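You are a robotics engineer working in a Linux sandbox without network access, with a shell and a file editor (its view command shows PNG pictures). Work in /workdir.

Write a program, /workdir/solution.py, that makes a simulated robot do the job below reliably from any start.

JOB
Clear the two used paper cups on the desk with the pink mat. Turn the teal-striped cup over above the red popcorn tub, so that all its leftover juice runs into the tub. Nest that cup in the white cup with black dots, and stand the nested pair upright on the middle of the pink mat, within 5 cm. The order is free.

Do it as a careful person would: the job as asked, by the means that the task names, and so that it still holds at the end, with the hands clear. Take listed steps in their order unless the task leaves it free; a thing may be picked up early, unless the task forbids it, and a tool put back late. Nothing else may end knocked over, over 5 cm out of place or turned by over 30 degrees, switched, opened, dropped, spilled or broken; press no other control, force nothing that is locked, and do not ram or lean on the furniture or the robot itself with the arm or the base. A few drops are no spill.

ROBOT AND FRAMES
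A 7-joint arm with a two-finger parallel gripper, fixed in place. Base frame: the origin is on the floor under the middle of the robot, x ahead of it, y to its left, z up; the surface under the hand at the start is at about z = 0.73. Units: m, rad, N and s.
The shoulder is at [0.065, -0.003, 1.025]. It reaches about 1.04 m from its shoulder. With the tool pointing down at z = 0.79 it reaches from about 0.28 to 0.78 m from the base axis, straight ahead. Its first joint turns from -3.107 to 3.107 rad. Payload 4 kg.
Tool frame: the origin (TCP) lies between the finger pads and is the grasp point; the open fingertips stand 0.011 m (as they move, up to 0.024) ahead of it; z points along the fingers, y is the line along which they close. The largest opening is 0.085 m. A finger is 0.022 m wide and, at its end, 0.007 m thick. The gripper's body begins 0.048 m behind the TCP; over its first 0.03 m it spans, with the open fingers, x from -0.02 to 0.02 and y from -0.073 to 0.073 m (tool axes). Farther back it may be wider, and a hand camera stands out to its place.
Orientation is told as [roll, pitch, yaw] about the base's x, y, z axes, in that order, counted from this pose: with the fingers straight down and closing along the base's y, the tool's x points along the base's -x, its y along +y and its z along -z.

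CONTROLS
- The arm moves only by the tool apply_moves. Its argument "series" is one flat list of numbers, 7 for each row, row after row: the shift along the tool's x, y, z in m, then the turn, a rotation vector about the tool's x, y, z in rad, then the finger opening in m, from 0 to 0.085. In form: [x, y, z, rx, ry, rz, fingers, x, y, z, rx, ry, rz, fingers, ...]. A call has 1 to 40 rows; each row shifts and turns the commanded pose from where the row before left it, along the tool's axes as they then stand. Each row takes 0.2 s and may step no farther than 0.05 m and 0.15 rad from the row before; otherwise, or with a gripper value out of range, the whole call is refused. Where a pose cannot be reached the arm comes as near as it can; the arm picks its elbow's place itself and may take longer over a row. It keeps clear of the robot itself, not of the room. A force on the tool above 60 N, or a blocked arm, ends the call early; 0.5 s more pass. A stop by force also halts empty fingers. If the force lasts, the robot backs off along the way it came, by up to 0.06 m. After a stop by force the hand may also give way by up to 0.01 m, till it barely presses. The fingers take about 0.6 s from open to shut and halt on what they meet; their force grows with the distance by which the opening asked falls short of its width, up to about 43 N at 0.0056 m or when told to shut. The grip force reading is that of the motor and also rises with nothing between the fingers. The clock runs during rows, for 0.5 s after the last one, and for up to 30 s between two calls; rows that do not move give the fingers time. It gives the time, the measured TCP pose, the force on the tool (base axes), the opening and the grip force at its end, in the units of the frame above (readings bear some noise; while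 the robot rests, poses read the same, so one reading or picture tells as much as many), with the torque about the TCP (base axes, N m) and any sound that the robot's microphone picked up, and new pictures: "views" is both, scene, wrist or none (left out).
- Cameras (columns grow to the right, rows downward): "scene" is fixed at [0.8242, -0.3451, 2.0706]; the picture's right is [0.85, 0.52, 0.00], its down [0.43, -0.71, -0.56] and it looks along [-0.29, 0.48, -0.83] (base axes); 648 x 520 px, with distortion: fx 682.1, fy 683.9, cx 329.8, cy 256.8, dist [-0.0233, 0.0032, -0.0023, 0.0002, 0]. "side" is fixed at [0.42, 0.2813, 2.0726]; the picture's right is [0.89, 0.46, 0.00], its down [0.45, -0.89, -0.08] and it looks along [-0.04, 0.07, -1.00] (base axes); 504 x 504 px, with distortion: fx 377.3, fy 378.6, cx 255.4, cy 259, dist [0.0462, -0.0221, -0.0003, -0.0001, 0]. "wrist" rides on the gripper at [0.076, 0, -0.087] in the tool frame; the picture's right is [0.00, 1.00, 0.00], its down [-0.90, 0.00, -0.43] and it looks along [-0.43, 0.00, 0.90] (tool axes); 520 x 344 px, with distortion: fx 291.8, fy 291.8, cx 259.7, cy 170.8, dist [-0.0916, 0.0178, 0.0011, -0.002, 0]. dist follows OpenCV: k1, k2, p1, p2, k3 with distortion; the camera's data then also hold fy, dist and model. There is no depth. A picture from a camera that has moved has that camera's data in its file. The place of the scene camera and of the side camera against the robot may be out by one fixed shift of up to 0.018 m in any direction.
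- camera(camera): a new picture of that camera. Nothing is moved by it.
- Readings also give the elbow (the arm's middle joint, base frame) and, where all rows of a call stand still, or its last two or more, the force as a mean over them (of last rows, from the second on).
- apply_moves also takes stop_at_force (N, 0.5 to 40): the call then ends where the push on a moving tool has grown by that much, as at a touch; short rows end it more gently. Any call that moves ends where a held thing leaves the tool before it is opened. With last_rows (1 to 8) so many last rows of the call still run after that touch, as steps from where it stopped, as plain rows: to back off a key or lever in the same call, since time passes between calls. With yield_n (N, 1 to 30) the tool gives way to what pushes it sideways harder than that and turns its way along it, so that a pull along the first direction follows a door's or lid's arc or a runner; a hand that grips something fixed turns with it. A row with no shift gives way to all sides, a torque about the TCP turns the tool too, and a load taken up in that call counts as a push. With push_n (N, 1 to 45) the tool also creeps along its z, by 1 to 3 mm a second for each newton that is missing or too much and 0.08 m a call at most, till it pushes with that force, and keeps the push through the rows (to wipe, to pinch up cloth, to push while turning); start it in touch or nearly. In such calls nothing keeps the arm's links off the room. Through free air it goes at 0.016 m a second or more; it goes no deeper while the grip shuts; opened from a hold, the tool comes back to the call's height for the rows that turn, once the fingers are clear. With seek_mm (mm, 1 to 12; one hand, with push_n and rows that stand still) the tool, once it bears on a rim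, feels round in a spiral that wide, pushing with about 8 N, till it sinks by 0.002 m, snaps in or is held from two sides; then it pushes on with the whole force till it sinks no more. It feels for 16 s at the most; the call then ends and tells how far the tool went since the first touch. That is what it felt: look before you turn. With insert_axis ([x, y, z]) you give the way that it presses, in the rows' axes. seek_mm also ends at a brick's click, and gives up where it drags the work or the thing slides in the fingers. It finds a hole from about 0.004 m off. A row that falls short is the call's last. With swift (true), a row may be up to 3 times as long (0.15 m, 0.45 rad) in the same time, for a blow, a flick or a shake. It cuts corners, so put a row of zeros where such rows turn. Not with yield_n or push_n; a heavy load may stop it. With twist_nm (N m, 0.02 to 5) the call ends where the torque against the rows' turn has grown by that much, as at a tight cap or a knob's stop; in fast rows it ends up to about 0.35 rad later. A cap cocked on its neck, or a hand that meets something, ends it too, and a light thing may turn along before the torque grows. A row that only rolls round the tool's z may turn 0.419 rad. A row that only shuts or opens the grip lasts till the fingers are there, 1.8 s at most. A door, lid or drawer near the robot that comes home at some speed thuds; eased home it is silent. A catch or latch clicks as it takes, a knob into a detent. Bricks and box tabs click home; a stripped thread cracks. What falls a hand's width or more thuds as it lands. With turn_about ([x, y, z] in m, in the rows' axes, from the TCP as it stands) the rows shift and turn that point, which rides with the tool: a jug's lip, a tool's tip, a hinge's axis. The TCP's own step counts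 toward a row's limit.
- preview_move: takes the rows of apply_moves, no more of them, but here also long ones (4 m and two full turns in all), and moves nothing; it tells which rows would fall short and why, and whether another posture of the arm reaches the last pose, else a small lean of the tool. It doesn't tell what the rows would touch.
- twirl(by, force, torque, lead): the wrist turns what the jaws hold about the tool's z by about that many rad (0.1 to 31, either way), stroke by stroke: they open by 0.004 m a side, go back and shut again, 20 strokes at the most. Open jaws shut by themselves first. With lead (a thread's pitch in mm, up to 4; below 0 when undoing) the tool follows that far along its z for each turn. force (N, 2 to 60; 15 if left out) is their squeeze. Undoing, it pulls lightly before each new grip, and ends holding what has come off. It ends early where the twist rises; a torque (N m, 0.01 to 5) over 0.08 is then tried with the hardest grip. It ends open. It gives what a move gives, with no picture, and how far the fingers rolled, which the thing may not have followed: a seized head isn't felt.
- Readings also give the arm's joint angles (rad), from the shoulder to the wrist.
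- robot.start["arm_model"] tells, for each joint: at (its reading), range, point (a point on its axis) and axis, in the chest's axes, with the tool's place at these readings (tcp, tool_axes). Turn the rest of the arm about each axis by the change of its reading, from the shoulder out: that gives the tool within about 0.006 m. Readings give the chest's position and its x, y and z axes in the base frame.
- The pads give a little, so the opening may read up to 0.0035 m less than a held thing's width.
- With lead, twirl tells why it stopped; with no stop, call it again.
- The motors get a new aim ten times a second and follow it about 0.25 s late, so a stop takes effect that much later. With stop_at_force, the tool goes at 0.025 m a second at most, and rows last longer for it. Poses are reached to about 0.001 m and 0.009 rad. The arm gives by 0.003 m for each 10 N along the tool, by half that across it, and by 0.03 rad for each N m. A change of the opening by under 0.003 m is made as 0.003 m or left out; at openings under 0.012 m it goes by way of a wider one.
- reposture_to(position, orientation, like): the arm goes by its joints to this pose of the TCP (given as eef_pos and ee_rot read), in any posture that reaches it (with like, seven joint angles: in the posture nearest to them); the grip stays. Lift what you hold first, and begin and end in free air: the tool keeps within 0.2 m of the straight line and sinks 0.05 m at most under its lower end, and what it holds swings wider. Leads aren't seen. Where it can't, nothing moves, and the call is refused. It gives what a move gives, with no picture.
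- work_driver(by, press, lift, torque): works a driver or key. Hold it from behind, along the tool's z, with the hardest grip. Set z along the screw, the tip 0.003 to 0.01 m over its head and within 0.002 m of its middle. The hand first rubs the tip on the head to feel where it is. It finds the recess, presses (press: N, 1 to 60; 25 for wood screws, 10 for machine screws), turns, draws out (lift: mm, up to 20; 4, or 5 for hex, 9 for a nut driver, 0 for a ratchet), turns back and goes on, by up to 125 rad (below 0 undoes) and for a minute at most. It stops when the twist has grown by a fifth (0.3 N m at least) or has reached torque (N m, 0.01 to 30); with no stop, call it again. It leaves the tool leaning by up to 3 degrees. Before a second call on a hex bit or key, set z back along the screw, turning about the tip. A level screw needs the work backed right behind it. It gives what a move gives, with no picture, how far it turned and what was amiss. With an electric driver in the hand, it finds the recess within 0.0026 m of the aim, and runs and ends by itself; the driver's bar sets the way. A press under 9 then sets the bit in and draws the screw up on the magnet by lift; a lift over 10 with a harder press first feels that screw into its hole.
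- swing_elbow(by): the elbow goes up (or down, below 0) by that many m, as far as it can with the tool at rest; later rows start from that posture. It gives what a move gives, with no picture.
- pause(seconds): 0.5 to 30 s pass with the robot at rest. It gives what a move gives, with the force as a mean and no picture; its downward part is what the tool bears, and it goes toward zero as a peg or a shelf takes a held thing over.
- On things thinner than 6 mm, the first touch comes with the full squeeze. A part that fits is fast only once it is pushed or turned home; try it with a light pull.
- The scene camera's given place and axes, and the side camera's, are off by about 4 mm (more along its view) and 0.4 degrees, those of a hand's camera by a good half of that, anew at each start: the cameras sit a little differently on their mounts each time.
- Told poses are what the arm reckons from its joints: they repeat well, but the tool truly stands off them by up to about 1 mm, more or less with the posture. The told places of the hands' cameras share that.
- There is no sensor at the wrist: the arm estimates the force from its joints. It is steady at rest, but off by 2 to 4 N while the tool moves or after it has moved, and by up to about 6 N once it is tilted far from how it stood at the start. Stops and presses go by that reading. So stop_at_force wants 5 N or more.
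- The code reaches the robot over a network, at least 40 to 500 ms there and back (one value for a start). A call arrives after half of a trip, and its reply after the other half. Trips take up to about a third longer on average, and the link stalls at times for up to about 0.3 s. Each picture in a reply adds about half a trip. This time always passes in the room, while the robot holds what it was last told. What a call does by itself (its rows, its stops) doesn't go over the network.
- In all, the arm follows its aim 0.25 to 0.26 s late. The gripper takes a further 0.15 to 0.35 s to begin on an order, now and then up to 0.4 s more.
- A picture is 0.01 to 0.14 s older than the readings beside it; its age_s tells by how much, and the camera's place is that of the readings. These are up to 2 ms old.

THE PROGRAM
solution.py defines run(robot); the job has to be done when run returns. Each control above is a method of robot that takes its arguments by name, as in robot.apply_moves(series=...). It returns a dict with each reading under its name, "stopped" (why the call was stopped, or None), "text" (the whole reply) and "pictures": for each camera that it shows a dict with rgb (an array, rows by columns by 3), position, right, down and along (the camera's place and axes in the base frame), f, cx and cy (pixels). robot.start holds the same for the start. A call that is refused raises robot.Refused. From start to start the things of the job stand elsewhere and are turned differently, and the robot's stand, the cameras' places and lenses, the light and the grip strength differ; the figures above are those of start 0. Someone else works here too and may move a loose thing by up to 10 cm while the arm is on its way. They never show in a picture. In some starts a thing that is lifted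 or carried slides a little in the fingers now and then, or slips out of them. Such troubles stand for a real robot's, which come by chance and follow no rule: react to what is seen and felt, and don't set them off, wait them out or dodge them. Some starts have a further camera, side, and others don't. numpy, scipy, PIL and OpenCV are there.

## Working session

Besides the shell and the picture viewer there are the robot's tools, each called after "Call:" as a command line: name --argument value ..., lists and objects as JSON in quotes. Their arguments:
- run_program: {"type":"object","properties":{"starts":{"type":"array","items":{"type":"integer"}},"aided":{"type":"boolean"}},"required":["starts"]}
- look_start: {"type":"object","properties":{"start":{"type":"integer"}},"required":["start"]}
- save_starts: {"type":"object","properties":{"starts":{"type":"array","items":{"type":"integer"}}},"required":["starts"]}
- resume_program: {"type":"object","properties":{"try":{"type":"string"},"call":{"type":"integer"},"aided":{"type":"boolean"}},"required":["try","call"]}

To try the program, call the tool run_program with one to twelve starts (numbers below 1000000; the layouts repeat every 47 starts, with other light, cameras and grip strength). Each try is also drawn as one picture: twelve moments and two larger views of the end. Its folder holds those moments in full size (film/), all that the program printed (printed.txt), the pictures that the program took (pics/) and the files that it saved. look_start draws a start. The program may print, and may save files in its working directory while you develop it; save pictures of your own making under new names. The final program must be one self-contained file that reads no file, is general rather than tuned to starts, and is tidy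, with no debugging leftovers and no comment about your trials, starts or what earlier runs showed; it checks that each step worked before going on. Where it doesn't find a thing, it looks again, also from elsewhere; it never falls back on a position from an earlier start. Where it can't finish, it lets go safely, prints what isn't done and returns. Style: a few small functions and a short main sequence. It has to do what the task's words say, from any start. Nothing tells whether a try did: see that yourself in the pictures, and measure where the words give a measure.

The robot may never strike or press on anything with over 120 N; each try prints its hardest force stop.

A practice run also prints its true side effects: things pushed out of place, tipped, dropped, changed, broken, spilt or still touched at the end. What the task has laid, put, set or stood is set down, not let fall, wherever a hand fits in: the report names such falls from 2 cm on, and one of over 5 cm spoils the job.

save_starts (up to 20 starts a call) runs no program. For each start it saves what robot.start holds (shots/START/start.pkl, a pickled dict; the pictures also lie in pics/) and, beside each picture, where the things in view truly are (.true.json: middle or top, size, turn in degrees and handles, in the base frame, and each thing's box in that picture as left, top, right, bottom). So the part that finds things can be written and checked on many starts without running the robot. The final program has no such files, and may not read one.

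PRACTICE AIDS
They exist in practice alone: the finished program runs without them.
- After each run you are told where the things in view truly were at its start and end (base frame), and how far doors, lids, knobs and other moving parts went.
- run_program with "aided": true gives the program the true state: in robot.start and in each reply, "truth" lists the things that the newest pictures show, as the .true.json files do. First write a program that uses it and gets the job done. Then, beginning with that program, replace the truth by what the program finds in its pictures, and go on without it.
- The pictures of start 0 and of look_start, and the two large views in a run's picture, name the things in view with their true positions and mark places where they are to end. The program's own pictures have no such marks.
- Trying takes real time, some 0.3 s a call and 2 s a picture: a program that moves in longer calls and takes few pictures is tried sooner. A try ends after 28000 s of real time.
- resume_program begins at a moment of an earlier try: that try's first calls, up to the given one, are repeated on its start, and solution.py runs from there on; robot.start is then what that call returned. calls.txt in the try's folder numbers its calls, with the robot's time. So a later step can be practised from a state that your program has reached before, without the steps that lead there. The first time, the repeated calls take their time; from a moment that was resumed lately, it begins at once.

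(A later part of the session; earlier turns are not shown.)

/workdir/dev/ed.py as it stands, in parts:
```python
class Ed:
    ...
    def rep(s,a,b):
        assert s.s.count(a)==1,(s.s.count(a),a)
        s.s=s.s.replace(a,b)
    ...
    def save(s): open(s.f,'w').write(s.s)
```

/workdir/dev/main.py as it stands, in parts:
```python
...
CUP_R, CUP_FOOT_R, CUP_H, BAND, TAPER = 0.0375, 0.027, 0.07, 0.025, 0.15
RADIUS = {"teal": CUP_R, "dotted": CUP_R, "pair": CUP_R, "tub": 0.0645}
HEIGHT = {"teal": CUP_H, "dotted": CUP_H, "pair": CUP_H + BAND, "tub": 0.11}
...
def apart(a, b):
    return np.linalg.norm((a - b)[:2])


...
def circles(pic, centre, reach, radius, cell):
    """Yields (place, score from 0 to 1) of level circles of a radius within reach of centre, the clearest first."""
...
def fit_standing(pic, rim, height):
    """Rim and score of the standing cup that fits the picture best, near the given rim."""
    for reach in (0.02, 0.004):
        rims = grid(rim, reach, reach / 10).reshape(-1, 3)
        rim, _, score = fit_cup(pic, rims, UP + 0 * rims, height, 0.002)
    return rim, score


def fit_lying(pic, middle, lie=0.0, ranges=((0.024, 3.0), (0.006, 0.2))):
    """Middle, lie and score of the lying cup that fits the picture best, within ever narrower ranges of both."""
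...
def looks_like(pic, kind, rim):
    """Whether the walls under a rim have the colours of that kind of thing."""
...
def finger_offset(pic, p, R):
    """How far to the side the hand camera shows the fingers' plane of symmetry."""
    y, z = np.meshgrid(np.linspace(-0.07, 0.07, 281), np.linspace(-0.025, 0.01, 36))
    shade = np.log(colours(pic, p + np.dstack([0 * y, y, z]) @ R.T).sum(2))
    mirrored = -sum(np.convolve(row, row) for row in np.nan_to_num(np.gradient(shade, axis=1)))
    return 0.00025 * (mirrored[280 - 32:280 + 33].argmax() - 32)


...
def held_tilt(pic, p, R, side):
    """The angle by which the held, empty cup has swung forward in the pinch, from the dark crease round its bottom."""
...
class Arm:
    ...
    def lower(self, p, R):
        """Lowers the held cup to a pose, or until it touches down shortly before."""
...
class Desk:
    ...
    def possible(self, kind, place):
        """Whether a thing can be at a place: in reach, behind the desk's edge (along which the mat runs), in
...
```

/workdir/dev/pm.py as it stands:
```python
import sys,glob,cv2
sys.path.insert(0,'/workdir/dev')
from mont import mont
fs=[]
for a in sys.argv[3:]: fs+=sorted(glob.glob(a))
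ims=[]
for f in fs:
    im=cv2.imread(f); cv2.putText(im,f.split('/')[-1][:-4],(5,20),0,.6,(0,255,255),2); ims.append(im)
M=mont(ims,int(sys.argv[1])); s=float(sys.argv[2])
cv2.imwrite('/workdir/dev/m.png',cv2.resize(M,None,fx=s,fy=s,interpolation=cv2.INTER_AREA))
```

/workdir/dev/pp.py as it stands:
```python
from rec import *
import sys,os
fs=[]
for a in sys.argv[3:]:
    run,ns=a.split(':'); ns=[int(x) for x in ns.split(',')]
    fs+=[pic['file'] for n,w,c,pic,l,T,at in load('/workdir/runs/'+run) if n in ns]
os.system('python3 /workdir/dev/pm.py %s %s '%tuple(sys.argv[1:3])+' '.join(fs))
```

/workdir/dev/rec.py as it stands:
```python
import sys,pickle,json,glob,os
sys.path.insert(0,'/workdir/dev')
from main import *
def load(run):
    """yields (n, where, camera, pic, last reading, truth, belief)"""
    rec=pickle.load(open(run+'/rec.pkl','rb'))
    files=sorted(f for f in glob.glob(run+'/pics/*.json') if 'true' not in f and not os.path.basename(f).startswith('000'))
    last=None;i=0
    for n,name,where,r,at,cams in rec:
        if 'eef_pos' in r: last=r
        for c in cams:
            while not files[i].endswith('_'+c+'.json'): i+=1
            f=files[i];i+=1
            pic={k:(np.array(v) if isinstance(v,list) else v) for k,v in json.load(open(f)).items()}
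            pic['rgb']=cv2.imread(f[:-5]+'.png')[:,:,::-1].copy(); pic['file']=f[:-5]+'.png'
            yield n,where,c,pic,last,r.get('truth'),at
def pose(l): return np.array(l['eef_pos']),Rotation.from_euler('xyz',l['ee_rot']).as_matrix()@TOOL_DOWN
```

```bash
cd /workdir; sed -n 75,125p runs/038_start60/trace.txt; cat runs/038_start60/printed.txt; echo; sed -n 40,70p runs/038_start96/trace.txt; cat runs/038_start96/printed.txt
```

```text
75 empty_teal/pick/grasp/picture wrist
76 empty_teal/pick/grasp/follow/send 5 t138.5 [0.607, 0.429, 0.806] w36.0 f0.1 Fz-0 |q[0.3, 1.2, -0.0, 1.0, 2.2, -1.2, -1.2] el[0.43, 0.11, 1.18]
77 empty_teal/pick/grasp/fingers 4 t140.5 [0.607, 0.429, 0.806] w7.1 f33.9 Fz-0 |q[0.3, 1.2, -0.0, 1.0, 2.2, -1.2, -1.2] el[0.43, 0.11, 1.18]
78 empty_teal/pick/grasp/fingers 1 t141.4 [0.607, 0.429, 0.806] w7.1 f33.9 Fz0 |q[0.3, 1.2, -0.0, 1.0, 2.2, -1.2, -1.2] el[0.43, 0.11, 1.18]
79 empty_teal/pick/follow/send 2 t142.4 [0.607, 0.429, 0.821] w7.1 f33.9 Fz-2 |q[0.3, 1.2, -0.0, 1.0, 2.2, -1.2, -1.2] el[0.43, 0.11, 1.19]
80 empty_teal/pour/carry/follow/send 16 t146.5 [0.599, 0.129, 0.936] w6.0 f32.0 Fz-1 |q[-0.2, 0.7, 0.0, 1.5, 2.2, -1.2, -1.1] el[0.33, -0.06, 1.34]
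81 empty_teal/pour/follow/send 9 t149.0 [0.586, 0.164, 0.957] w6.0 f32.3 Fz-3 |q[-0.3, 0.7, -0.2, 1.6, 2.1, -1.2, -0.3] el[0.33, -0.09, 1.34]
82 empty_teal/pour/picture wrist
83 empty_teal/pour/follow/send 30 t155.9 [0.502, 0.147, 0.928] w6.0 f32.3 Fz-2 |q[-0.7, 1.1, -0.5, 1.9, 2.0, -1.2, 1.6] el[0.33, -0.24, 1.23]
84 empty_teal/pour/follow/send 21 t160.7 [0.474, 0.126, 0.996] w5.6 f31.8 Fz-3 |q[-0.9, 1.3, -0.7, 1.9, 2.1, -1.2, 2.5] el[0.29, -0.33, 1.15]
85 empty_teal/pour/follow/send 24 t166.2 [0.598, 0.128, 0.936] w5.3 f31.5 Fz-1 |q[-0.2, 0.7, 0.1, 1.6, 2.1, -1.2, -1.0] el[0.33, -0.05, 1.34]
86 empty_teal/picture wrist
87 nest_teal/nest/approach/carry/follow/send 37 t174.5 [0.161, 0.554, 0.852] w2.7 f28.9 Fz-0 |q[1.6, 0.7, 0.3, 2.3, 0.1, -0.7, -0.4] el[0.05, 0.26, 1.35]
88 nest_teal/nest/approach/look/picture wrist
89 nest_teal/nest/approach/look/picture scene
90 make_safe/set_down/carry/follow/send 10 t179.4 [0.315, 0.507, 0.849] w2.7 f29.2 Fz-2 |q[1.3, 0.7, 0.3, 2.3, 0.3, -0.7, -0.4] el[0.13, 0.26, 1.35]
91 make_safe/set_down/lower/send 10 t181.7 [0.315, 0.508, 0.828] w2.7 f28.8 Fz-1 STOP stopped in row 8: the force on the tool changed by as much a |q[1.3, 0.8, 0.3, 2.3, 0.2, -0.7, -0.4] el[0.13, 0.28, 1.33]
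92 make_safe/set_down/lower/send/check_grip/fingers 4 t183.2 [0.315, 0.508, 0.828] w2.7 f29.0 Fz-2 |q[1.3, 0.8, 0.3, 2.3, 0.2, -0.8, -0.4] el[0.14, 0.28, 1.33]
93 make_safe/set_down/lower/send/check_grip/fingers 1 t184.0 [0.315, 0.508, 0.828] w2.7 f29.1 Fz-1 |q[1.3, 0.8, 0.3, 2.3, 0.3, -0.8, -0.4] el[0.14, 0.28, 1.33]
94 make_safe/set_down/carry/follow/send 5 t185.7 [0.315, 0.508, 0.85] w2.7 f29.1 Fz-0 |q[1.3, 0.7, 0.3, 2.3, 0.3, -0.7, -0.4] el[0.13, 0.26, 1.35]
95 make_safe/set_down/lower/send 11 t188.2 [0.317, 0.508, 0.826] w3.2 f28.5 Fz1 STOP stopped in row 9: the force on the tool changed by as much a |q[1.3, 0.8, 0.3, 2.3, 0.2, -0.8, -0.4] el[0.14, 0.28, 1.33]
96 make_safe/set_down/lower/send/check_grip/fingers 4 t189.7 [0.316, 0.508, 0.827] w2.7 f28.7 Fz1 |q[1.3, 0.8, 0.3, 2.3, 0.2, -0.8, -0.4] el[0.14, 0.28, 1.33]
97 make_safe/set_down/lower/send/check_grip/fingers 1 t190.5 [0.316, 0.508, 0.827] w2.7 f28.7 Fz1 |q[1.3, 0.8, 0.3, 2.3, 0.2, -0.8, -0.4] el[0.14, 0.28, 1.33]
98 make_safe/set_down/carry/follow/send 5 t192.2 [0.315, 0.508, 0.849] w2.7 f28.6 Fz0 |q[1.3, 0.7, 0.3, 2.3, 0.3, -0.7, -0.4] el[0.13, 0.26, 1.35]
99 make_safe/set_down/lower/send 10 t194.8 [0.318, 0.508, 0.825] w3.2 f28.4 Fz0 STOP stopped in row 10: the force on the tool changed by as much  |q[1.3, 0.8, 0.3, 2.3, 0.2, -0.8, -0.4] el[0.14, 0.28, 1.33]
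100 make_safe/set_down/lower/send/check_grip/fingers 4 t196.2 [0.318, 0.508, 0.825] w3.2 f28.7 Fz1 |q[1.3, 0.8, 0.3, 2.3, 0.2, -0.8, -0.4] el[0.14, 0.28, 1.33]
101 make_safe/set_down/lower/send/check_grip/fingers 1 t197.1 [0.318, 0.508, 0.825] w3.2 f28.8 Fz0 |q[1.3, 0.8, 0.3, 2.3, 0.2, -0.8, -0.4] el[0.14, 0.28, 1.33]
102 make_safe/set_down/let_go/fingers 4 t198.9 [0.318, 0.508, 0.825] w36.0 f0.1 Fz-1 |q[1.3, 0.8, 0.3, 2.3, 0.2, -0.8, -0.4] el[0.14, 0.28, 1.33]
103 make_safe/set_down/let_go/fingers 1 t199.8 [0.318, 0.508, 0.825] w36.0 f0.1 Fz-1 |q[1.3, 0.8, 0.3, 2.3, 0.2, -0.8, -0.4] el[0.14, 0.28, 1.33]
104 make_safe/set_down/let_go/follow/send 3 t201.0 [0.318, 0.508, 0.865] w36.0 f0.0 Fz-1 |q[1.3, 0.6, 0.3, 2.3, 0.2, -0.6, -0.4] el[0.13, 0.24, 1.36]
105 make_safe/rise/follow/send 3 t202.3 [0.318, 0.508, 0.96] w36.0 f0.0 Fz-2 |q[1.3, 0.4, 0.2, 2.2, 0.3, -0.3, -0.5] el[0.11, 0.15, 1.42]
106 nest_teal/approach/travel/swing 0 t204.5 [0.134, 0.538, 0.961] w36.0 f0.1 Fz-1 |q[1.4, 0.3, -0.0, 2.2, 0.3, -0.3, -0.1] el[0.09, 0.13, 1.42]
107 nest_teal/approach/travel/follow/send 1 t205.3 [0.136, 0.537, 0.959] w36.0 f0.0 Fz-1 |q[1.4, 0.3, -0.0, 2.2, 0.3, -0.3, -0.1] el[0.09, 0.13, 1.42]
108 nest_teal/approach/look/picture wrist
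109 nest_teal/approach/look/picture scene
110 nest_teal/approach/travel/swing 0 t213.2 [0.206, 0.601, 0.959] w36.0 f0.0 Fz-2 |q[1.0, 0.5, -0.0, 1.8, 1.7, -0.6, -1.1] el[0.18, 0.18, 1.38]
111 nest_teal/approach/travel/swing 0 t217.0 [0.43, 0.453, 0.96] w36.0 f0.0 Fz-2 |q[0.5, 1.0, 0.0, 1.0, 2.3, -1.6, -1.1] el[0.36, 0.16, 1.27]
112 nest_teal/approach/travel/follow/send 1 t217.9 [0.43, 0.453, 0.961] w36.0 f0.1 Fz-2 |q[0.5, 0.9, 0.0, 1.0, 2.3, -1.6, -1.1] el[0.36, 0.16, 1.27]
113 nest_teal/approach/look/picture wrist
114 nest_teal/approach/look/picture scene
115 nest_teal/pick/grasp/follow/send 5 t223.1 [0.372, 0.525, 0.848] w36.0 f0.0 Fz-2 |q[0.6, 1.1, -0.0, 1.1, 2.3, -1.4, -1.1] el[0.36, 0.22, 1.23]
116 nest_teal/pick/grasp/picture wrist
117 nest_teal/pick/grasp/follow/send 5 t225.1 [0.328, 0.565, 0.808] w36.0 f0.0 Fz-2 |q[0.7, 1.1, -0.0, 1.1, 2.2, -1.2, -1.1] el[0.34, 0.25, 1.21]
118 nest_teal/pick/grasp/fingers 4 t227.2 [0.328, 0.565, 0.808] w7.7 f33.8 Fz-2 |q[0.7, 1.1, -0.0, 1.1, 2.2, -1.2, -1.1] el[0.34, 0.25, 1.21]
119 nest_teal/pick/grasp/fingers 1 t228.0 [0.328, 0.565, 0.808] w7.7 f33.3 Fz-1 |q[0.7, 1.1, -0.0, 1.1, 2.2, -1.2, -1.1] el[0.34, 0.25, 1.21]
120 nest_teal/pick/follow/send 2 t229.1 [0.328, 0.565, 0.822] w7.7 f33.8 Fz-2 |q[0.7, 1.1, -0.0, 1.1, 2.2, -1.3, -1.1] el[0.34, 0.25, 1.22]
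121 nest_teal/nest/approach/carry/follow/send 14 t233.0 [0.162, 0.554, 0.852] w7.7 f33.1 Fz-2 |q[1.6, 0.7, 0.2, 2.3, 0.0, -0.7, -0.3] el[0.07, 0.26, 1.35]
122 nest_teal/nest/approach/look/picture wrist
123 nest_teal/nest/approach/look/picture scene
124 nest_teal/nest/follow/send 5 t236.6 [0.201, 0.678, 0.895] w7.7 f33.6 Fz-0 |q[1.5, 0.7, 0.1, 1.8, 0.1, -0.2, -0.3] el[0.1, 0.27, 1.35]
125 nest_teal/nest/picture wrist
centre_dotted: the dotted cup has moved
empty_teal: the cup slipped out of the fingers
nest_teal: the cup has slid too far down in the fingers
nest_teal: the cup met something on its way down
nest_teal: the cup met something on its way down
Done.

40 empty_teal/pick/grasp/fingers 1 t73.0 [0.505, 0.056, 0.806] w7.6 f38.0 Fz3 |q[-0.5, 0.9, -0.1, 1.8, 2.2, -1.0, -0.6] el[0.35, -0.15, 1.29]
41 empty_teal/pick/follow/send 2 t73.9 [0.505, 0.056, 0.821] w7.1 f37.9 Fz-0 |q[-0.5, 0.9, -0.1, 1.8, 2.2, -1.0, -0.6] el[0.34, -0.15, 1.3]
42 empty_teal/pour/carry/follow/send 17 t77.9 [0.794, 0.155, 0.936] w7.1 f37.6 Fz0 |q[-0.1, 1.0, 0.0, 1.0, 2.2, -1.0, -1.6] el[0.4, -0.04, 1.26]
43 empty_teal/pour/follow/send 9 t81.0 [0.791, 0.194, 0.957] w7.1 f38.0 Fz-1 |q[-0.2, 1.0, -0.2, 1.1, 2.1, -0.9, -0.7] el[0.4, -0.06, 1.27]
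44 empty_teal/pour/picture wrist
45 empty_teal/pour/follow/send 30 t87.6 [0.709, 0.203, 0.928] w7.1 f37.3 Fz2 |q[-0.6, 1.3, -0.8, 1.6, 1.8, -0.7, 1.5] el[0.39, -0.23, 1.15]
46 empty_teal/pour/follow/send 21 t93.1 [0.674, 0.191, 0.995] w7.1 f38.2 Fz1 |q[-0.7, 1.5, -1.0, 1.6, 1.8, -0.8, 2.6] el[0.37, -0.29, 1.07]
47 empty_teal/pour/follow/send 24 t98.7 [0.793, 0.156, 0.936] w7.1 f37.4 Fz1 |q[0.1, 1.0, 0.4, 1.0, 1.8, -1.2, -1.5] el[0.41, 0.02, 1.25]
48 empty_teal/picture wrist
49 nest_teal/nest/approach/carry/follow/send 30 t105.4 [0.135, 0.535, 0.849] w7.1 f38.0 Fz1 |q[1.6, 0.7, 0.3, 2.3, 0.2, -0.7, -0.4] el[0.05, 0.26, 1.36]
50 nest_teal/nest/approach/look/picture wrist
51 nest_teal/nest/approach/look/picture scene
52 nest_teal/nest/follow/send 5 t108.8 [0.16, 0.661, 0.897] w7.1 f37.6 Fz1 |q[1.5, 0.7, 0.2, 1.9, 0.3, -0.3, -0.5] el[0.08, 0.26, 1.36]
53 nest_teal/nest/picture wrist
54 nest_teal/nest/follow/send 1 t109.8 [0.158, 0.662, 0.897] w7.1 f38.0 Fz1 |q[1.6, 0.7, 0.2, 1.9, 0.3, -0.4, -0.5] el[0.07, 0.26, 1.35]
55 nest_teal/nest/lower/send 16 t112.9 [0.16, 0.662, 0.858] w6.9 f36.9 Fz0 STOP stopped in row 13: the force on the tool changed by as much  |q[1.6, 0.8, 0.2, 2.0, 0.2, -0.5, -0.4] el[0.07, 0.29, 1.33]
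56 nest_teal/nest/lower/send/check_grip/fingers 4 t114.2 [0.159, 0.662, 0.858] w6.9 f37.7 Fz0 |q[1.6, 0.8, 0.2, 2.0, 0.2, -0.5, -0.4] el[0.07, 0.29, 1.33]
57 nest_teal/nest/lower/send/check_grip/fingers 1 t115.0 [0.159, 0.662, 0.858] w6.9 f36.9 Fz0 |q[1.6, 0.8, 0.2, 2.0, 0.2, -0.5, -0.4] el[0.07, 0.29, 1.33]
58 make_safe/set_down/carry/follow/send 14 t118.4 [0.312, 0.501, 0.85] w6.9 f36.8 Fz-0 |q[1.3, 0.7, 0.3, 2.3, 0.3, -0.7, -0.4] el[0.13, 0.26, 1.35]
59 make_safe/set_down/lower/send 11 t121.4 [0.311, 0.502, 0.81] w6.9 f36.9 Fz1 |q[1.3, 0.8, 0.3, 2.3, 0.2, -0.8, -0.4] el[0.14, 0.29, 1.32]
60 make_safe/set_down/let_go/fingers 4 t123.2 [0.311, 0.502, 0.81] w36.0 f0.1 Fz1 |q[1.3, 0.8, 0.3, 2.3, 0.2, -0.8, -0.4] el[0.14, 0.29, 1.31]
61 make_safe/set_down/let_go/fingers 1 t123.9 [0.311, 0.502, 0.81] w36.0 f0.0 Fz1 |q[1.3, 0.8, 0.3, 2.3, 0.2, -0.8, -0.4] el[0.14, 0.29, 1.32]
62 make_safe/set_down/let_go/follow/send 3 t125.0 [0.311, 0.501, 0.85] w36.0 f0.1 Fz1 |q[1.3, 0.7, 0.3, 2.3, 0.3, -0.7, -0.4] el[0.13, 0.26, 1.35]
63 make_safe/rise/follow/send 3 t127.0 [0.311, 0.502, 0.96] w36.0 f0.1 Fz1 |q[1.3, 0.4, 0.2, 2.2, 0.4, -0.3, -0.5] el[0.11, 0.14, 1.42]
64 nest_teal/approach/travel/swing 0 t129.8 [0.128, 0.515, 0.96] w36.0 f0.1 Fz1 |q[1.4, 0.3, -0.0, 2.3, -0.0, -0.3, -0.1] el[0.09, 0.12, 1.43]
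65 nest_teal/approach/travel/follow/send 1 t130.6 [0.128, 0.515, 0.96] w36.0 f0.1 Fz1 |q[1.4, 0.3, -0.0, 2.3, -0.0, -0.3, -0.1] el[0.08, 0.12, 1.43]
66 nest_teal/approach/look/picture wrist
67 nest_teal/approach/look/picture scene
68 nest_teal/approach/travel/swing 0 t139.3 [0.19, 0.596, 0.96] w36.0 f0.1 Fz0 |q[1.1, 0.5, 0.0, 1.9, 1.6, -0.5, -1.2] el[0.16, 0.18, 1.39]
69 nest_teal/approach/travel/swing 0 t143.4 [0.434, 0.449, 0.96] w36.0 f0.0 Fz0 |q[0.5, 1.0, 0.0, 1.0, 2.3, -1.7, -1.1] el[0.36, 0.16, 1.27]
70 nest_teal/approach/travel/follow/send 1 t144.2 [0.434, 0.449, 0.96] w36.0 f0.0 Fz0 |q[0.5, 1.0, 0.0, 1.0, 2.3, -1.7, -1.1] el[0.36, 0.16, 1.27]
nest_teal: the cup met something on its way down
Done.
```

```bash
cd /workdir/dev; python3 pp.py 2 1 038_start193:72,75,86,122,126,93; cat > t60.py <<'E'
from rec import *
for n,w,c,pic,l,T,at in load('/workdir/runs/038_start193'):
    if n in (86,122,126):
        rim=at.get('pair'); print(n,rim)
        if rim is None: continue
        for k,(r,s) in enumerate(islice(circles(pic,rim,0.13,CUP_R,0.003),3)):
            r2,o=fit_standing(pic,r,HEIGHT['pair'])
            print('  ',r.round(3),round(s,2),r2.round(3),round(o,2),looks_like(pic,'pair',r2),round(fit_lying(pic,r2)[2],2))
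E
python3 t60.py
```

```text
86 [0.14053655 0.66023062 0.828     ]
   [0.135 0.663 0.828] 0.62 [0.139 0.662 0.828] 0.58 True 0.59
   [0.117 0.534 0.828] 0.24 [0.12  0.519 0.828] 0.27 False 0.4
   [0.132 0.609 0.828] 0.18 [0.122 0.624 0.828] 0.36 False 0.4
122 [0.12308272 0.68123496 0.828     ]
   [0.135 0.663 0.828] 0.62 [0.134 0.662 0.828] 0.69 True 0.62
   [0.117 0.552 0.828] 0.29 [0.114 0.53  0.828] 0.28 False 0.37
   [0.204 0.639 0.828] 0.18 [0.206 0.64  0.828] 0.19 False 0.29
126 [0.13368272 0.66203496 0.828     ]
   [0.134 0.665 0.828] 0.63 [0.135 0.659 0.828] 0.66 True 0.53
   [0.11  0.536 0.828] 0.26 [0.11  0.514 0.828] 0.25 False 0.41
   [0.131 0.611 0.828] 0.26 [0.127 0.625 0.828] 0.35 False 0.41
```

View /workdir/dev/m.png

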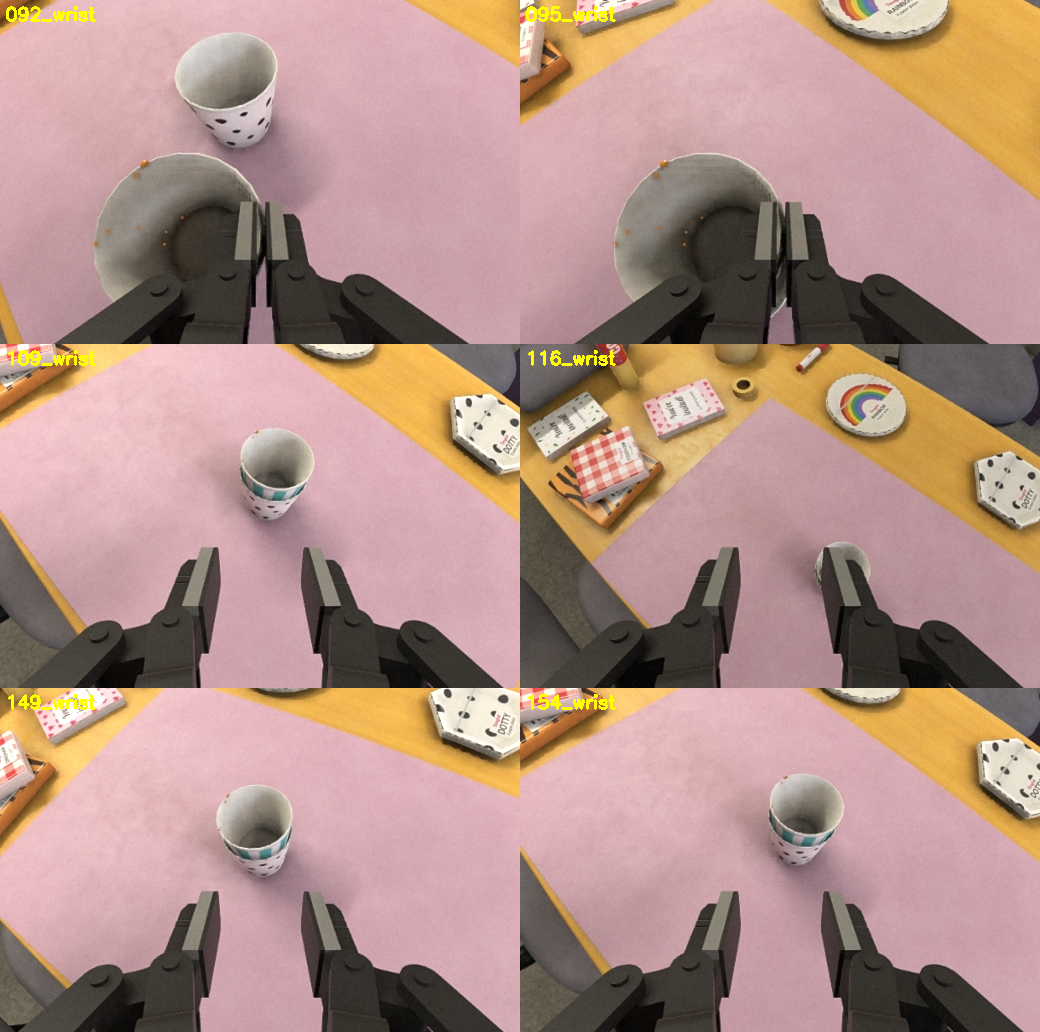

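```bash
cd /workdir/dev; cat > t60.py <<'E'
from rec import *
offs=[]
for n,w,c,pic,l,T,at in load('/workdir/runs/038_start193'):
    if c=='wrist' and l is not None and l['width']>0.02: offs.append(finger_offset(pic,*pose(l)))
    if n in (86,122,126):
        pic={**pic,'position':pic['position']-np.median(offs)*pic['right']}
        rim=at.get('pair'); print(n,rim,np.median(offs))
        for k,(r,s) in enumerate(islice(circles(pic,rim,0.13,CUP_R,0.003),1)):
            r2,o=fit_standing(pic,r,HEIGHT['pair'])
            print('  ',r.round(3),round(s,2),r2.round(3),round(o,2),looks_like(pic,'pair',r2),round(fit_lying(pic,r2)[2],2))
E
python3 t60.py; cat /workdir/runs/038_start193/*.txt | grep -i -A12 "truly" | head -60; ls /workdir/runs/038_start193
```

```text
86 [0.14053655 0.66023062 0.828     ] 0.00025
   [0.135 0.663 0.828] 0.61 [0.131 0.65  0.828] 0.6 False 0.45
122 [0.12308272 0.68123496 0.828     ] 0.00025
   [0.132 0.663 0.828] 0.62 [0.134 0.662 0.828] 0.69 True 0.62
126 [0.13368272 0.66203496 0.828     ] 0.00025
   [0.134 0.665 0.828] 0.63 [0.135 0.658 0.828] 0.66 True 0.52
calls.txt
film
film.png
pics
printed.txt
rec.pkl
solution.py
trace.txt
```

```bash
cd /workdir/dev; cp main.py main_v8.py; cat ed.py; cat t48.py; python3 - <<'E'
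from ed import Ed
e=Ed()
e.rep('''    for rim, score in circles(pic, centre, reach, RADIUS[kind], 0.003):
        if score < least - 0.12:
            return None
        if not possible(rim):
            continue
        rim, outline = (rim, score) if kind == "tub" else fit_standing(pic, rim, HEIGHT[kind])
        if (score + outline) / 2 > least and possible(rim) and looks_like(pic, kind, rim):
            if kind == "tub" or fit_lying(pic, rim)[2] < outline + 0.05:
                return rim
''','''    for circle, score in circles(pic, centre, reach, RADIUS[kind], 0.003):
        if score < least - 0.12:
            return None
        if not possible(circle):
            continue
        rim, outline = (circle, score) if kind == "tub" else fit_standing(pic, circle, HEIGHT[kind])
        if (score + outline) / 2 < least or not possible(rim):
            continue
        if kind == "pair" and looks_like(pic, kind, circle) or looks_like(pic, kind, rim):
            if kind == "tub" or fit_lying(pic, rim)[2] < outline + 0.05:
                return rim
''')
e.save()
E
cat > t61.py <<'E'
from rec import *
import glob,sys
rows=[]
for run in sorted(glob.glob('/workdir/runs/03[78]_*')):
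    offs=[]
    for n,w,c,pic,l,T,at in load(run):
        if c=='wrist' and l is not None and l['width']>0.02: offs.append(finger_offset(pic,*pose(l)))
        if 'look' in w and at.get('pair') is not None:
            if c=='wrist': pic={**pic,'position':pic['position']-np.median(offs)*pic['right']}
            rim=at['pair']
            r,s=next(circles(pic,rim,0.05,CUP_R,0.003))
            r2,o=fit_standing(pic,r,HEIGHT['pair'])
            print(run[-12:],n,c,'s%.2f o%.2f ly%.2f d%.0f'%(s,o,fit_lying(pic,r2)[2],1000*apart(r,r2)),int(looks_like(pic,'pair',r)),int(looks_like(pic,'pair',r2)),flush=True)
E
python3 t61.py
```

```text
class Ed:
    def __init__(s,f='/workdir/dev/main.py'): s.f=f; s.s=open(f).read()
    def rep(s,a,b):
        assert s.s.count(a)==1,(s.s.count(a),a)
        s.s=s.s.replace(a,b)
    def cut(s,a,b,new):
        assert s.s.count(a)==1,(s.s.count(a),a)
        i=s.s.index(a); j=s.s.index(b,i) if b else len(s.s); s.s=s.s[:i]+new+s.s[j:]
    def save(s): open(s.f,'w').write(s.s)
import sys,pickle,json,time,glob,os
sys.path.insert(0,'/workdir/dev')
from main import *
cv2.setNumThreads(1)
from multiprocessing import Pool
def one(s):
    d=pickle.load(open(f'/workdir/shots/{s}/start.pkl','rb'))
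    T=max((json.load(open(f))['things'] for f in glob.glob(f'/workdir/shots/{s}/pics/000_s*.true.json')),key=len)
    cups=[np.array(t['centre']) for t in T if t['name']=='treat cup']
    tr={'teal':cups[0],'dotted':cups[-1],'tub':[np.array(t['centre']) for t in T if t['name']=='popcorn tub'][0]}
    mat=[np.array(t['centre']) for t in T if 'mat' in t['name']][0]
    class R: start=d
    out=[]; bad=False
    for cam in ('scene','side'):
        if cam not in d['pictures']: out.append('no side'); continue
        pic=d['pictures'][cam]; desk=Desk(Arm(R)); c=mat_corners([pic])
        out.append(cam+' mat '+('MISS' if c is None else '%.0f'%(1000*apart(np.r_[c.mean(0),0],mat))))
        desk.corners=c if c is not None else mat_corners([d['pictures'][k] for k in ('scene','side') if k in d['pictures']])
        if desk.corners is None: continue
        for kind in ('tub','teal','dotted'):
            rim=spot(pic,kind,at_height(WORKSPACE,DESK_Z+HEIGHT[kind]),WORKSPACE_R,0.53,partial(desk.possible,kind))
            e=None if rim is None else 1000*apart(rim,tr[kind])
            out.append(kind+(' miss' if e is None else ' %.0f'%e if e<45 else ' WRONG%s'%np.round(rim[:2],2)))
            if rim is not None: desk.note(kind,rim)
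    return f'{s} (L{s%47}) '+' '.join(out)
S=sorted(int(os.path.basename(p)) for p in glob.glob('/workdir/shots/*'))
with Pool(2) as p:
    for l in p.imap(one,S): print(l,flush=True)
037_start104 108 wrist s0.57 o0.63 ly0.52 d6 1 1
037_start104 109 scene s0.65 o0.54 ly0.54 d6 1 1
037_start104 112 wrist s0.57 o0.61 ly0.50 d6 1 1
037_start104 113 scene s0.66 o0.54 ly0.54 d3 1 1
037_start144 116 wrist s0.77 o0.78 ly0.58 d2 1 1
037_start144 117 scene s0.60 o0.50 ly0.47 d23 1 0
037_start144 120 wrist s0.77 o0.80 ly0.59 d3 1 1
037_start144 121 scene s0.60 o0.51 ly0.47 d24 1 0
037_start148 109 wrist s0.53 o0.62 ly0.57 d4 1 1
037_start148 110 scene s0.64 o0.44 ly0.37 d3 1 1
037_start148 113 wrist s0.55 o0.59 ly0.53 d3 1 1
037_start148 114 scene s0.65 o0.45 ly0.37 d0 1 1
037_start150 134 wrist s0.74 o0.76 ly0.55 d1 1 1
037_start150 135 scene s0.68 o0.52 ly0.40 d2 1 1
037_start150 138 wrist s0.74 o0.74 ly0.50 d2 1 1
037_start150 139 scene s0.66 o0.52 ly0.39 d4 1 1
037_start151 114 wrist s0.68 o0.69 ly0.54 d2 1 1
037_start151 115 scene s0.55 o0.49 ly0.53 d4 1 1
037_start151 118 wrist s0.69 o0.68 ly0.53 d4 1 1
037_start151 119 scene s0.54 o0.50 ly0.52 d2 1 1
037_start200 109 wrist s0.68 o0.76 ly0.53 d4 1 1
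037_start200 110 scene s0.27 o0.11 ly0.33 d15 0 0
037_start200 113 wrist s0.68 o0.78 ly0.55 d5 1 1
037_start200 114 scene s0.28 o0.12 ly0.31 d13 0 0
037_start206 89 wrist s0.70 o0.67 ly0.56 d2 1 1
037_start206 90 scene s0.49 o0.46 ly0.43 d3 1 1
037_start206 93 wrist s0.71 o0.70 ly0.53 d3 1 1
037_start206 94 scene s0.51 o0.48 ly0.46 d3 1 1
/037_start50 85 wrist s0.73 o0.74 ly0.57 d4 1 1
/037_start50 86 scene s0.52 o0.48 ly0.39 d2 1 1
/037_start50 89 wrist s0.73 o0.75 ly0.62 d4 1 1
/037_start50 90 scene s0.52 o0.45 ly0.40 d2 1 1
/037_start59 64 wrist s0.67 o0.71 ly0.54 d4 1 1
/037_start59 65 scene s0.58 o0.37 ly0.37 d5 0 0
/037_start59 68 wrist s0.65 o0.70 ly0.56 d3 1 1
/037_start59 69 scene s0.61 o0.39 ly0.37 d2 0 0
/037_start63 60 wrist s0.59 o0.68 ly0.58 d2 1 1
/037_start63 61 scene s0.63 o0.61 ly0.52 d1 1 1
/037_start63 64 wrist s0.60 o0.61 ly0.61 d4 1 1
/037_start63 65 scene s0.64 o0.61 ly0.52 d3 0 1
/037_start97 155 wrist s0.69 o0.71 ly0.53 d1 1 1
/037_start97 156 scene s0.66 o0.53 ly0.38 d1 1 1
/037_start97 159 wrist s0.68 o0.70 ly0.53 d0 1 1
/037_start97 160 scene s0.68 o0.53 ly0.39 d2 1 1
/037_start98 88 wrist s0.69 o0.76 ly0.54 d3 1 1
/037_start98 89 scene s0.63 o0.54 ly0.40 d2 1 1
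/037_start98 92 wrist s0.69 o0.72 ly0.52 d5 1 1
/037_start98 93 scene s0.62 o0.54 ly0.40 d2 1 1
038_start144 88 wrist s0.75 o0.74 ly0.58 d2 1 1
038_start144 89 scene s0.58 o0.51 ly0.45 d1 1 1
038_start144 92 wrist s0.77 o0.79 ly0.54 d0 1 1
038_start144 93 scene s0.59 o0.51 ly0.46 d2 1 1
038_start148 126 wrist s0.56 o0.63 ly0.45 d6 1 1
038_start148 127 scene s0.66 o0.48 ly0.34 d1 1 1
038_start148 130 wrist s0.55 o0.64 ly0.50 d6 1 1
038_start148 131 scene s0.66 o0.48 ly0.35 d1 1 1
038_start155 90 wrist s0.70 o0.76 ly0.54 d4 1 1
038_start155 91 scene s0.70 o0.60 ly0.46 d0 1 1
038_start155 94 wrist s0.68 o0.76 ly0.56 d4 1 1
038_start155 95 scene s0.69 o0.62 ly0.47 d1 1 1
038_start158 76 wrist s0.71 o0.65 ly0.49 d3 1 1
038_start158 77 scene s0.64 o0.53 ly0.39 d3 1 1
038_start158 80 wrist s0.71 o0.64 ly0.51 d3 1 1
038_start158 81 scene s0.64 o0.53 ly0.38 d3 1 1
038_start160 86 wrist s0.70 o0.78 ly0.59 d2 1 1
038_start160 87 scene s0.68 o0.45 ly0.44 d7 1 1
038_start160 90 wrist s0.67 o0.79 ly0.56 d4 1 1
038_start160 91 scene s0.67 o0.46 ly0.48 d4 1 1
038_start193 86 wrist s0.61 o0.60 ly0.45 d13 1 0
038_start193 87 scene s0.61 o0.58 ly0.37 d5 1 1
038_start193 122 wrist s0.62 o0.69 ly0.62 d2 1 1
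038_start193 123 scene s0.61 o0.58 ly0.39 d5 1 1
038_start193 126 wrist s0.63 o0.66 ly0.52 d7 1 1
038_start193 127 scene s0.60 o0.58 ly0.37 d4 1 1
038_start200 81 wrist s0.64 o0.69 ly0.54 d4 1 1
038_start200 82 scene s0.28 o0.14 ly0.33 d26 0 0
038_start200 85 wrist s0.64 o0.68 ly0.50 d3 1 1
038_start200 86 scene s0.25 o0.16 ly0.50 d2 0 0
038_start203 63 wrist s0.72 o0.79 ly0.56 d3 1 1
038_start203 64 scene s0.69 o0.66 ly0.46 d2 1 1
038_start203 67 wrist s0.74 o0.79 ly0.55 d3 1 1
038_start203 68 scene s0.70 o0.66 ly0.45 d3 1 1
/038_start60 136 wrist s0.57 o0.66 ly0.49 d5 1 1
/038_start60 137 scene s0.70 o0.52 ly0.43 d4 1 1
/038_start60 140 wrist s0.56 o0.64 ly0.53 d3 1 1
/038_start60 141 scene s0.67 o0.52 ly0.44 d4 1 1
/038_start65 184 wrist s0.67 o0.60 ly0.51 d9 1 1
/038_start65 185 scene s0.62 o0.57 ly0.51 d3 1 1
/038_start65 188 wrist s0.66 o0.63 ly0.48 d6 1 1
/038_start65 189 scene s0.64 o0.57 ly0.51 d2 1 1
/038_start96 94 wrist s0.68 o0.70 ly0.50 d1 1 1
/038_start96 95 scene s0.69 o0.52 ly0.46 d2 1 1
/038_start96 98 wrist s0.67 o0.69 ly0.52 d3 1 1
/038_start96 99 scene s0.68 o0.48 ly0.42 d3 1 1
/038_start96 112 wrist s0.69 o0.63 ly0.55 d3 1 1
/038_start96 113 scene s0.62 o0.55 ly0.50 d3 1 1
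/038_start97 93 wrist s0.62 o0.76 ly0.51 d4 1 1
/038_start97 94 scene s0.67 o0.54 ly0.43 d5 1 1
/038_start97 97 wrist s0.65 o0.79 ly0.54 d2 1 1
/038_start97 98 scene s0.67 o0.54 ly0.43 d5 1 1
```

```bash
cd /workdir/dev; python3 pp.py 2 1 038_start96:48,50,53,66; sed -n 70,115p ../runs/038_start96/trace.txt | cut -c1-150; cat > t62.py <<'E'
from rec import *
for n,w,c,pic,l,T,at in load('/workdir/runs/038_start96'):
    if c=='wrist': print(n,w,at.get('dotted'),at.get('pair'), held_tilt(pic,*pose(l),-1) if w.endswith('nest/picture') else '')
E
python3 t62.py
```

```text
70 nest_teal/approach/travel/follow/send 1 t144.2 [0.434, 0.449, 0.96] w36.0 f0.0 Fz0 |q[0.5, 1.0, 0.0, 1.0, 2.3, -1.7, -1.1] el[0.36, 0.16, 1.27]
71 nest_teal/approach/look/picture wrist
72 nest_teal/approach/look/picture scene
73 nest_teal/pick/grasp/follow/send 5 t147.0 [0.362, 0.511, 0.849] w36.0 f0.0 Fz1 |q[0.6, 1.0, 0.0, 1.2, 2.3, -1.3, -1.0] el[0.35, 0.21, 1.24]
74 nest_teal/pick/grasp/picture wrist
75 nest_teal/pick/grasp/follow/send 5 t148.8 [0.317, 0.55, 0.808] w36.0 f0.1 Fz1 |q[0.7, 1.1, -0.0, 1.2, 2.2, -1.2, -1.0] el[0.34, 0.24, 1.22]
76 nest_teal/pick/grasp/fingers 4 t150.8 [0.317, 0.55, 0.808] w7.1 f37.9 Fz1 |q[0.7, 1.1, -0.0, 1.2, 2.2, -1.2, -1.0] el[0.34, 0.24, 1.22]
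77 nest_teal/pick/grasp/fingers 1 t151.5 [0.317, 0.55, 0.808] w7.1 f37.9 Fz2 |q[0.7, 1.1, -0.0, 1.2, 2.2, -1.2, -1.0] el[0.34, 0.24, 1.22]
78 nest_teal/pick/follow/send 2 t152.6 [0.318, 0.55, 0.823] w7.1 f38.2 Fz0 |q[0.7, 1.1, -0.0, 1.2, 2.2, -1.2, -1.0] el[0.34, 0.24, 1.23]
79 nest_teal/nest/approach/carry/follow/send 15 t156.6 [0.134, 0.534, 0.85] w7.1 f37.7 Fz0 |q[1.5, 0.7, 0.1, 2.3, 0.0, -0.7, -0.2] el[0.09, 0.25, 1.36
80 nest_teal/nest/approach/look/picture wrist
81 nest_teal/nest/approach/look/picture scene
82 nest_teal/nest/follow/send 5 t160.5 [0.159, 0.662, 0.897] w7.1 f37.4 Fz1 |q[1.4, 0.7, -0.0, 1.9, 0.1, -0.3, -0.2] el[0.11, 0.25, 1.36]
83 nest_teal/nest/picture wrist
84 nest_teal/nest/follow/send 1 t161.4 [0.16, 0.663, 0.896] w7.1 f37.9 Fz1 |q[1.4, 0.7, 0.0, 1.9, 0.1, -0.4, -0.2] el[0.1, 0.26, 1.35]
85 nest_teal/nest/lower/send 16 t165.4 [0.161, 0.663, 0.84] w7.1 f38.6 Fz1 STOP stopped in row 16: the force on the tool changed by as much  |q[1.4, 0
86 nest_teal/nest/lower/send/check_grip/fingers 4 t166.7 [0.161, 0.663, 0.841] w7.1 f37.6 Fz1 |q[1.4, 0.8, 0.0, 1.9, 0.1, -0.5, -0.2] el[0.11, 0.3, 1.
87 nest_teal/nest/lower/send/check_grip/fingers 1 t167.5 [0.161, 0.663, 0.841] w7.1 f37.9 Fz1 |q[1.4, 0.8, 0.0, 1.9, 0.1, -0.5, -0.2] el[0.11, 0.3, 1.
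88 nest_teal/nest/let_go/fingers 4 t169.4 [0.161, 0.662, 0.84] w36.0 f0.0 Fz2 |q[1.4, 0.8, 0.1, 1.9, 0.1, -0.5, -0.2] el[0.1, 0.3, 1.32]
89 nest_teal/nest/let_go/fingers 1 t170.2 [0.161, 0.662, 0.84] w36.0 f0.1 Fz2 |q[1.4, 0.8, 0.1, 1.9, 0.1, -0.5, -0.2] el[0.1, 0.3, 1.32]
90 nest_teal/nest/let_go/follow/send 3 t171.3 [0.161, 0.663, 0.881] w36.0 f0.1 Fz0 |q[1.4, 0.7, 0.0, 1.9, 0.1, -0.4, -0.2] el[0.1, 0.27, 1.34]
91 nest_teal/approach/travel/rise/follow/send 2 t172.4 [0.161, 0.662, 0.959] w36.0 f0.0 Fz1 |q[1.4, 0.5, 0.0, 1.9, 0.1, -0.2, -0.2] el[0.1, 0.21, 1.38
92 nest_teal/approach/travel/swing 0 t175.0 [0.129, 0.515, 0.96] w36.0 f0.0 Fz2 |q[1.4, 0.3, -0.0, 2.3, -0.0, -0.3, -0.1] el[0.08, 0.12, 1.43]
93 nest_teal/approach/travel/follow/send 1 t175.7 [0.129, 0.515, 0.96] w36.0 f0.1 Fz2 |q[1.4, 0.3, -0.0, 2.3, -0.0, -0.3, -0.1] el[0.08, 0.12, 1.43]
94 nest_teal/approach/look/picture wrist
95 nest_teal/approach/look/picture scene
96 centre_pair/approach/travel/swing 0 t178.7 [0.129, 0.521, 0.96] w36.0 f0.2 Fz0 |q[1.4, 0.3, -0.0, 2.3, -0.0, -0.3, -0.1] el[0.08, 0.12, 1.43]
97 centre_pair/approach/travel/follow/send 1 t179.4 [0.129, 0.52, 0.96] w36.0 f0.1 Fz1 |q[1.4, 0.3, -0.0, 2.3, -0.0, -0.3, -0.1] el[0.08, 0.12, 1.43]
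98 centre_pair/approach/look/picture wrist
99 centre_pair/approach/look/picture scene
100 centre_pair/grasp/follow/send 5 t182.7 [0.147, 0.608, 0.873] w36.0 f0.1 Fz2 |q[1.4, 0.6, -0.0, 2.1, 0.0, -0.5, -0.1] el[0.11, 0.25, 1.36]
101 centre_pair/grasp/picture wrist
102 centre_pair/grasp/follow/send 5 t184.4 [0.161, 0.667, 0.835] w36.0 f0.0 Fz3 |q[1.4, 0.8, -0.0, 1.9, 0.0, -0.4, -0.1] el[0.12, 0.3, 1.32]
103 centre_pair/grasp/fingers 4 t186.4 [0.161, 0.667, 0.834] w7.1 f38.0 Fz3 |q[1.4, 0.8, -0.0, 1.9, 0.0, -0.4, -0.1] el[0.12, 0.3, 1.32]
104 centre_pair/grasp/fingers 1 t187.1 [0.161, 0.667, 0.834] w7.1 f37.4 Fz3 |q[1.4, 0.8, -0.0, 1.9, 0.0, -0.4, -0.1] el[0.12, 0.3, 1.32]
105 centre_pair/follow/send 5 t188.7 [0.179, 0.636, 0.834] w7.1 f37.7 Fz1 |q[1.3, 0.8, -0.1, 2.0, 0.1, -0.5, -0.1] el[0.14, 0.28, 1.32]
106 centre_pair/let_go/fingers 4 t190.4 [0.179, 0.636, 0.834] w36.0 f0.0 Fz1 |q[1.3, 0.8, -0.1, 2.0, 0.1, -0.5, -0.1] el[0.14, 0.28, 1.32]
107 centre_pair/let_go/fingers 1 t191.2 [0.179, 0.636, 0.834] w36.0 f0.1 Fz1 |q[1.3, 0.8, -0.1, 2.0, 0.1, -0.5, -0.1] el[0.14, 0.28, 1.32]
108 centre_pair/let_go/follow/send 3 t192.4 [0.178, 0.635, 0.875] w36.0 f0.1 Fz1 |q[1.3, 0.7, -0.1, 2.0, 0.1, -0.4, -0.1] el[0.14, 0.25, 1.35]
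109 centre_pair/approach/travel/rise/follow/send 2 t193.4 [0.179, 0.635, 0.96] w36.0 f0.1 Fz1 |q[1.3, 0.5, -0.1, 1.9, 0.1, -0.2, -0.1] el[0.13, 0.19, 
110 centre_pair/approach/travel/swing 0 t195.3 [0.111, 0.492, 0.96] w36.0 f0.0 Fz1 |q[1.4, 0.3, -0.1, 2.4, 0.1, -0.4, 0.1] el[0.08, 0.1, 1.43]
111 centre_pair/approach/travel/follow/send 1 t196.1 [0.112, 0.493, 0.96] w36.0 f0.0 Fz1 |q[1.4, 0.3, -0.0, 2.4, 0.1, -0.4, 0.1] el[0.08, 0.1, 1.43]
112 centre_pair/approach/look/picture wrist
113 centre_pair/approach/look/picture scene
9 centre_dotted/approach/look/picture [0.4682 0.3664 0.8   ] None 
12 centre_dotted/pick/grasp/picture [0.4762 0.3528 0.8   ] None 
25 centre_dotted/approach/look/picture [0.12896353 0.6754384  0.803     ] None 
29 empty_teal/approach/look/picture [0.12776353 0.6748384  0.803     ] None 
34 empty_teal/approach/look/picture [0.12776353 0.6748384  0.803     ] None 
37 empty_teal/pick/grasp/picture [0.12776353 0.6748384  0.803     ] None 
44 empty_teal/pour/picture [0.12776353 0.6748384  0.803     ] None 
48 empty_teal/picture [0.12776353 0.6748384  0.803     ] None 
50 nest_teal/nest/approach/look/picture [0.12776353 0.6748384  0.803     ] None 
53 nest_teal/nest/picture [0.12656353 0.6762384  0.803     ] None -0.04136160768655356
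66 nest_teal/approach/look/picture [0.12656353 0.6762384  0.803     ] None 
71 nest_teal/approach/look/picture [0.12796353 0.6764384  0.803     ] None 
74 nest_teal/pick/grasp/picture [0.12796353 0.6764384  0.803     ] None 
80 nest_teal/nest/approach/look/picture [0.12796353 0.6764384  0.803     ] None 
83 nest_teal/nest/picture [0.12756353 0.6770384  0.803     ] None -0.031206574512505737
94 nest_teal/approach/look/picture None [0.12756353 0.6770384  0.828     ] 
98 centre_pair/approach/look/picture None [0.12756353 0.6818384  0.828     ] 
101 centre_pair/grasp/picture None [0.12756353 0.6816384  0.828     ] 
112 centre_pair/approach/look/picture None [0.14593965 0.6502113  0.828     ] 
```

View /workdir/dev/m.png

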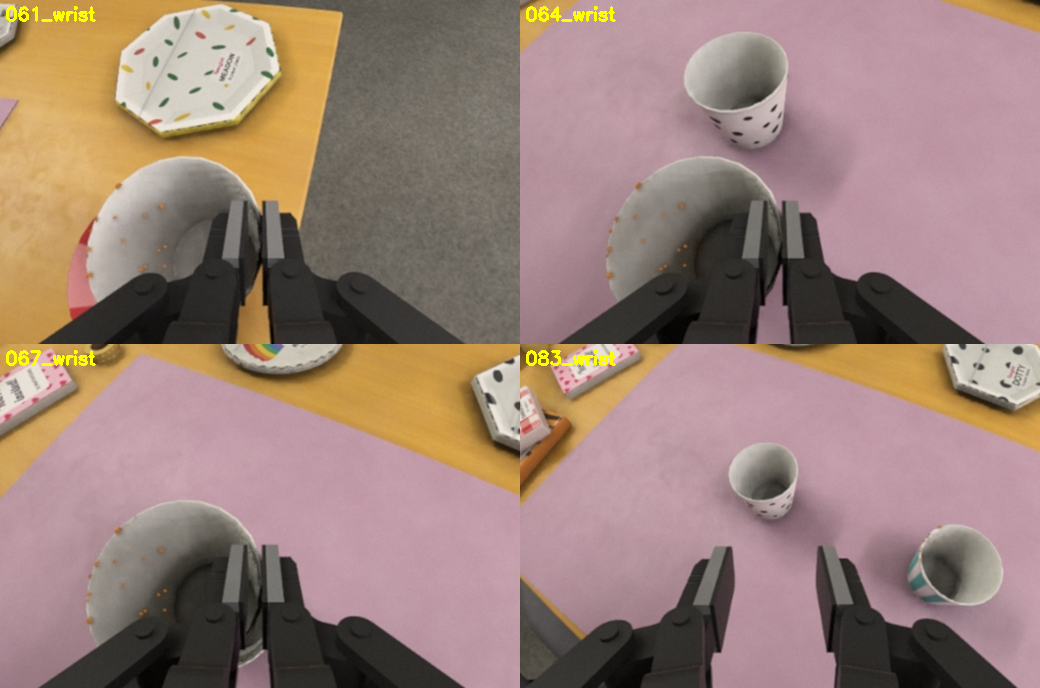

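```bash
cd /workdir/dev; python3 - <<'E'
from ed import Ed
e=Ed()
e.rep('''        if (score + outline) / 2 < least or not possible(rim):
            continue
        if kind == "pair" and looks_like(pic, kind, circle) or looks_like(pic, kind, rim):
            if kind == "tub" or fit_lying(pic, rim)[2] < outline + 0.05:
                return rim
''','''        for place in (circle, rim) if kind == "pair" else (rim,):
            if (score + outline) / 2 > least and possible(place) and looks_like(pic, kind, place):
                if kind == "tub" or fit_lying(pic, place)[2] < outline + 0.05:
                    return place
''')
e.rep('''    def lower(self, p, R):
        """Lowers the held cup to a pose, or until it touches down shortly before."""''','''    def lower(self, p, R, slack):
        """Lowers the held cup to a pose, or until it touches down within slack above it."""''')
e.rep("p[2] + 0.016:","p[2] + slack:")
e.rep("arm.lower(*seat)","arm.lower(*seat, slack=0.028)")
e.rep("arm.lower(seat, R)","arm.lower(seat, R, slack=0.016)")
e.save()
E
diff main_v8.py main.py; cd /workdir; cat dev/main.py dev/wrap.py > solution.py
```

```text
358c358
<     for rim, score in circles(pic, centre, reach, RADIUS[kind], 0.003):
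---
>     for circle, score in circles(pic, centre, reach, RADIUS[kind], 0.003):
361c361
<         if not possible(rim):
---
>         if not possible(circle):
363,366c363,367
<         rim, outline = (rim, score) if kind == "tub" else fit_standing(pic, rim, HEIGHT[kind])
<         if (score + outline) / 2 > least and possible(rim) and looks_like(pic, kind, rim):
<             if kind == "tub" or fit_lying(pic, rim)[2] < outline + 0.05:
<                 return rim
---
>         rim, outline = (circle, score) if kind == "tub" else fit_standing(pic, circle, HEIGHT[kind])
>         for place in (circle, rim) if kind == "pair" else (rim,):
>             if (score + outline) / 2 > least and possible(place) and looks_like(pic, kind, place):
>                 if kind == "tub" or fit_lying(pic, place)[2] < outline + 0.05:
>                     return place
501,502c502,503
<     def lower(self, p, R):
<         """Lowers the held cup to a pose, or until it touches down shortly before."""
---
>     def lower(self, p, R, slack):
>         """Lowers the held cup to a pose, or until it touches down within slack above it."""
507c508
<         if self.pose()[0][2] > p[2] + 0.016:
---
>         if self.pose()[0][2] > p[2] + slack:
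725c726
<     arm.lower(*seat)
---
>     arm.lower(*seat, slack=0.028)
757c758
<     arm.lower(seat, R)
---
>     arm.lower(seat, R, slack=0.016)
```

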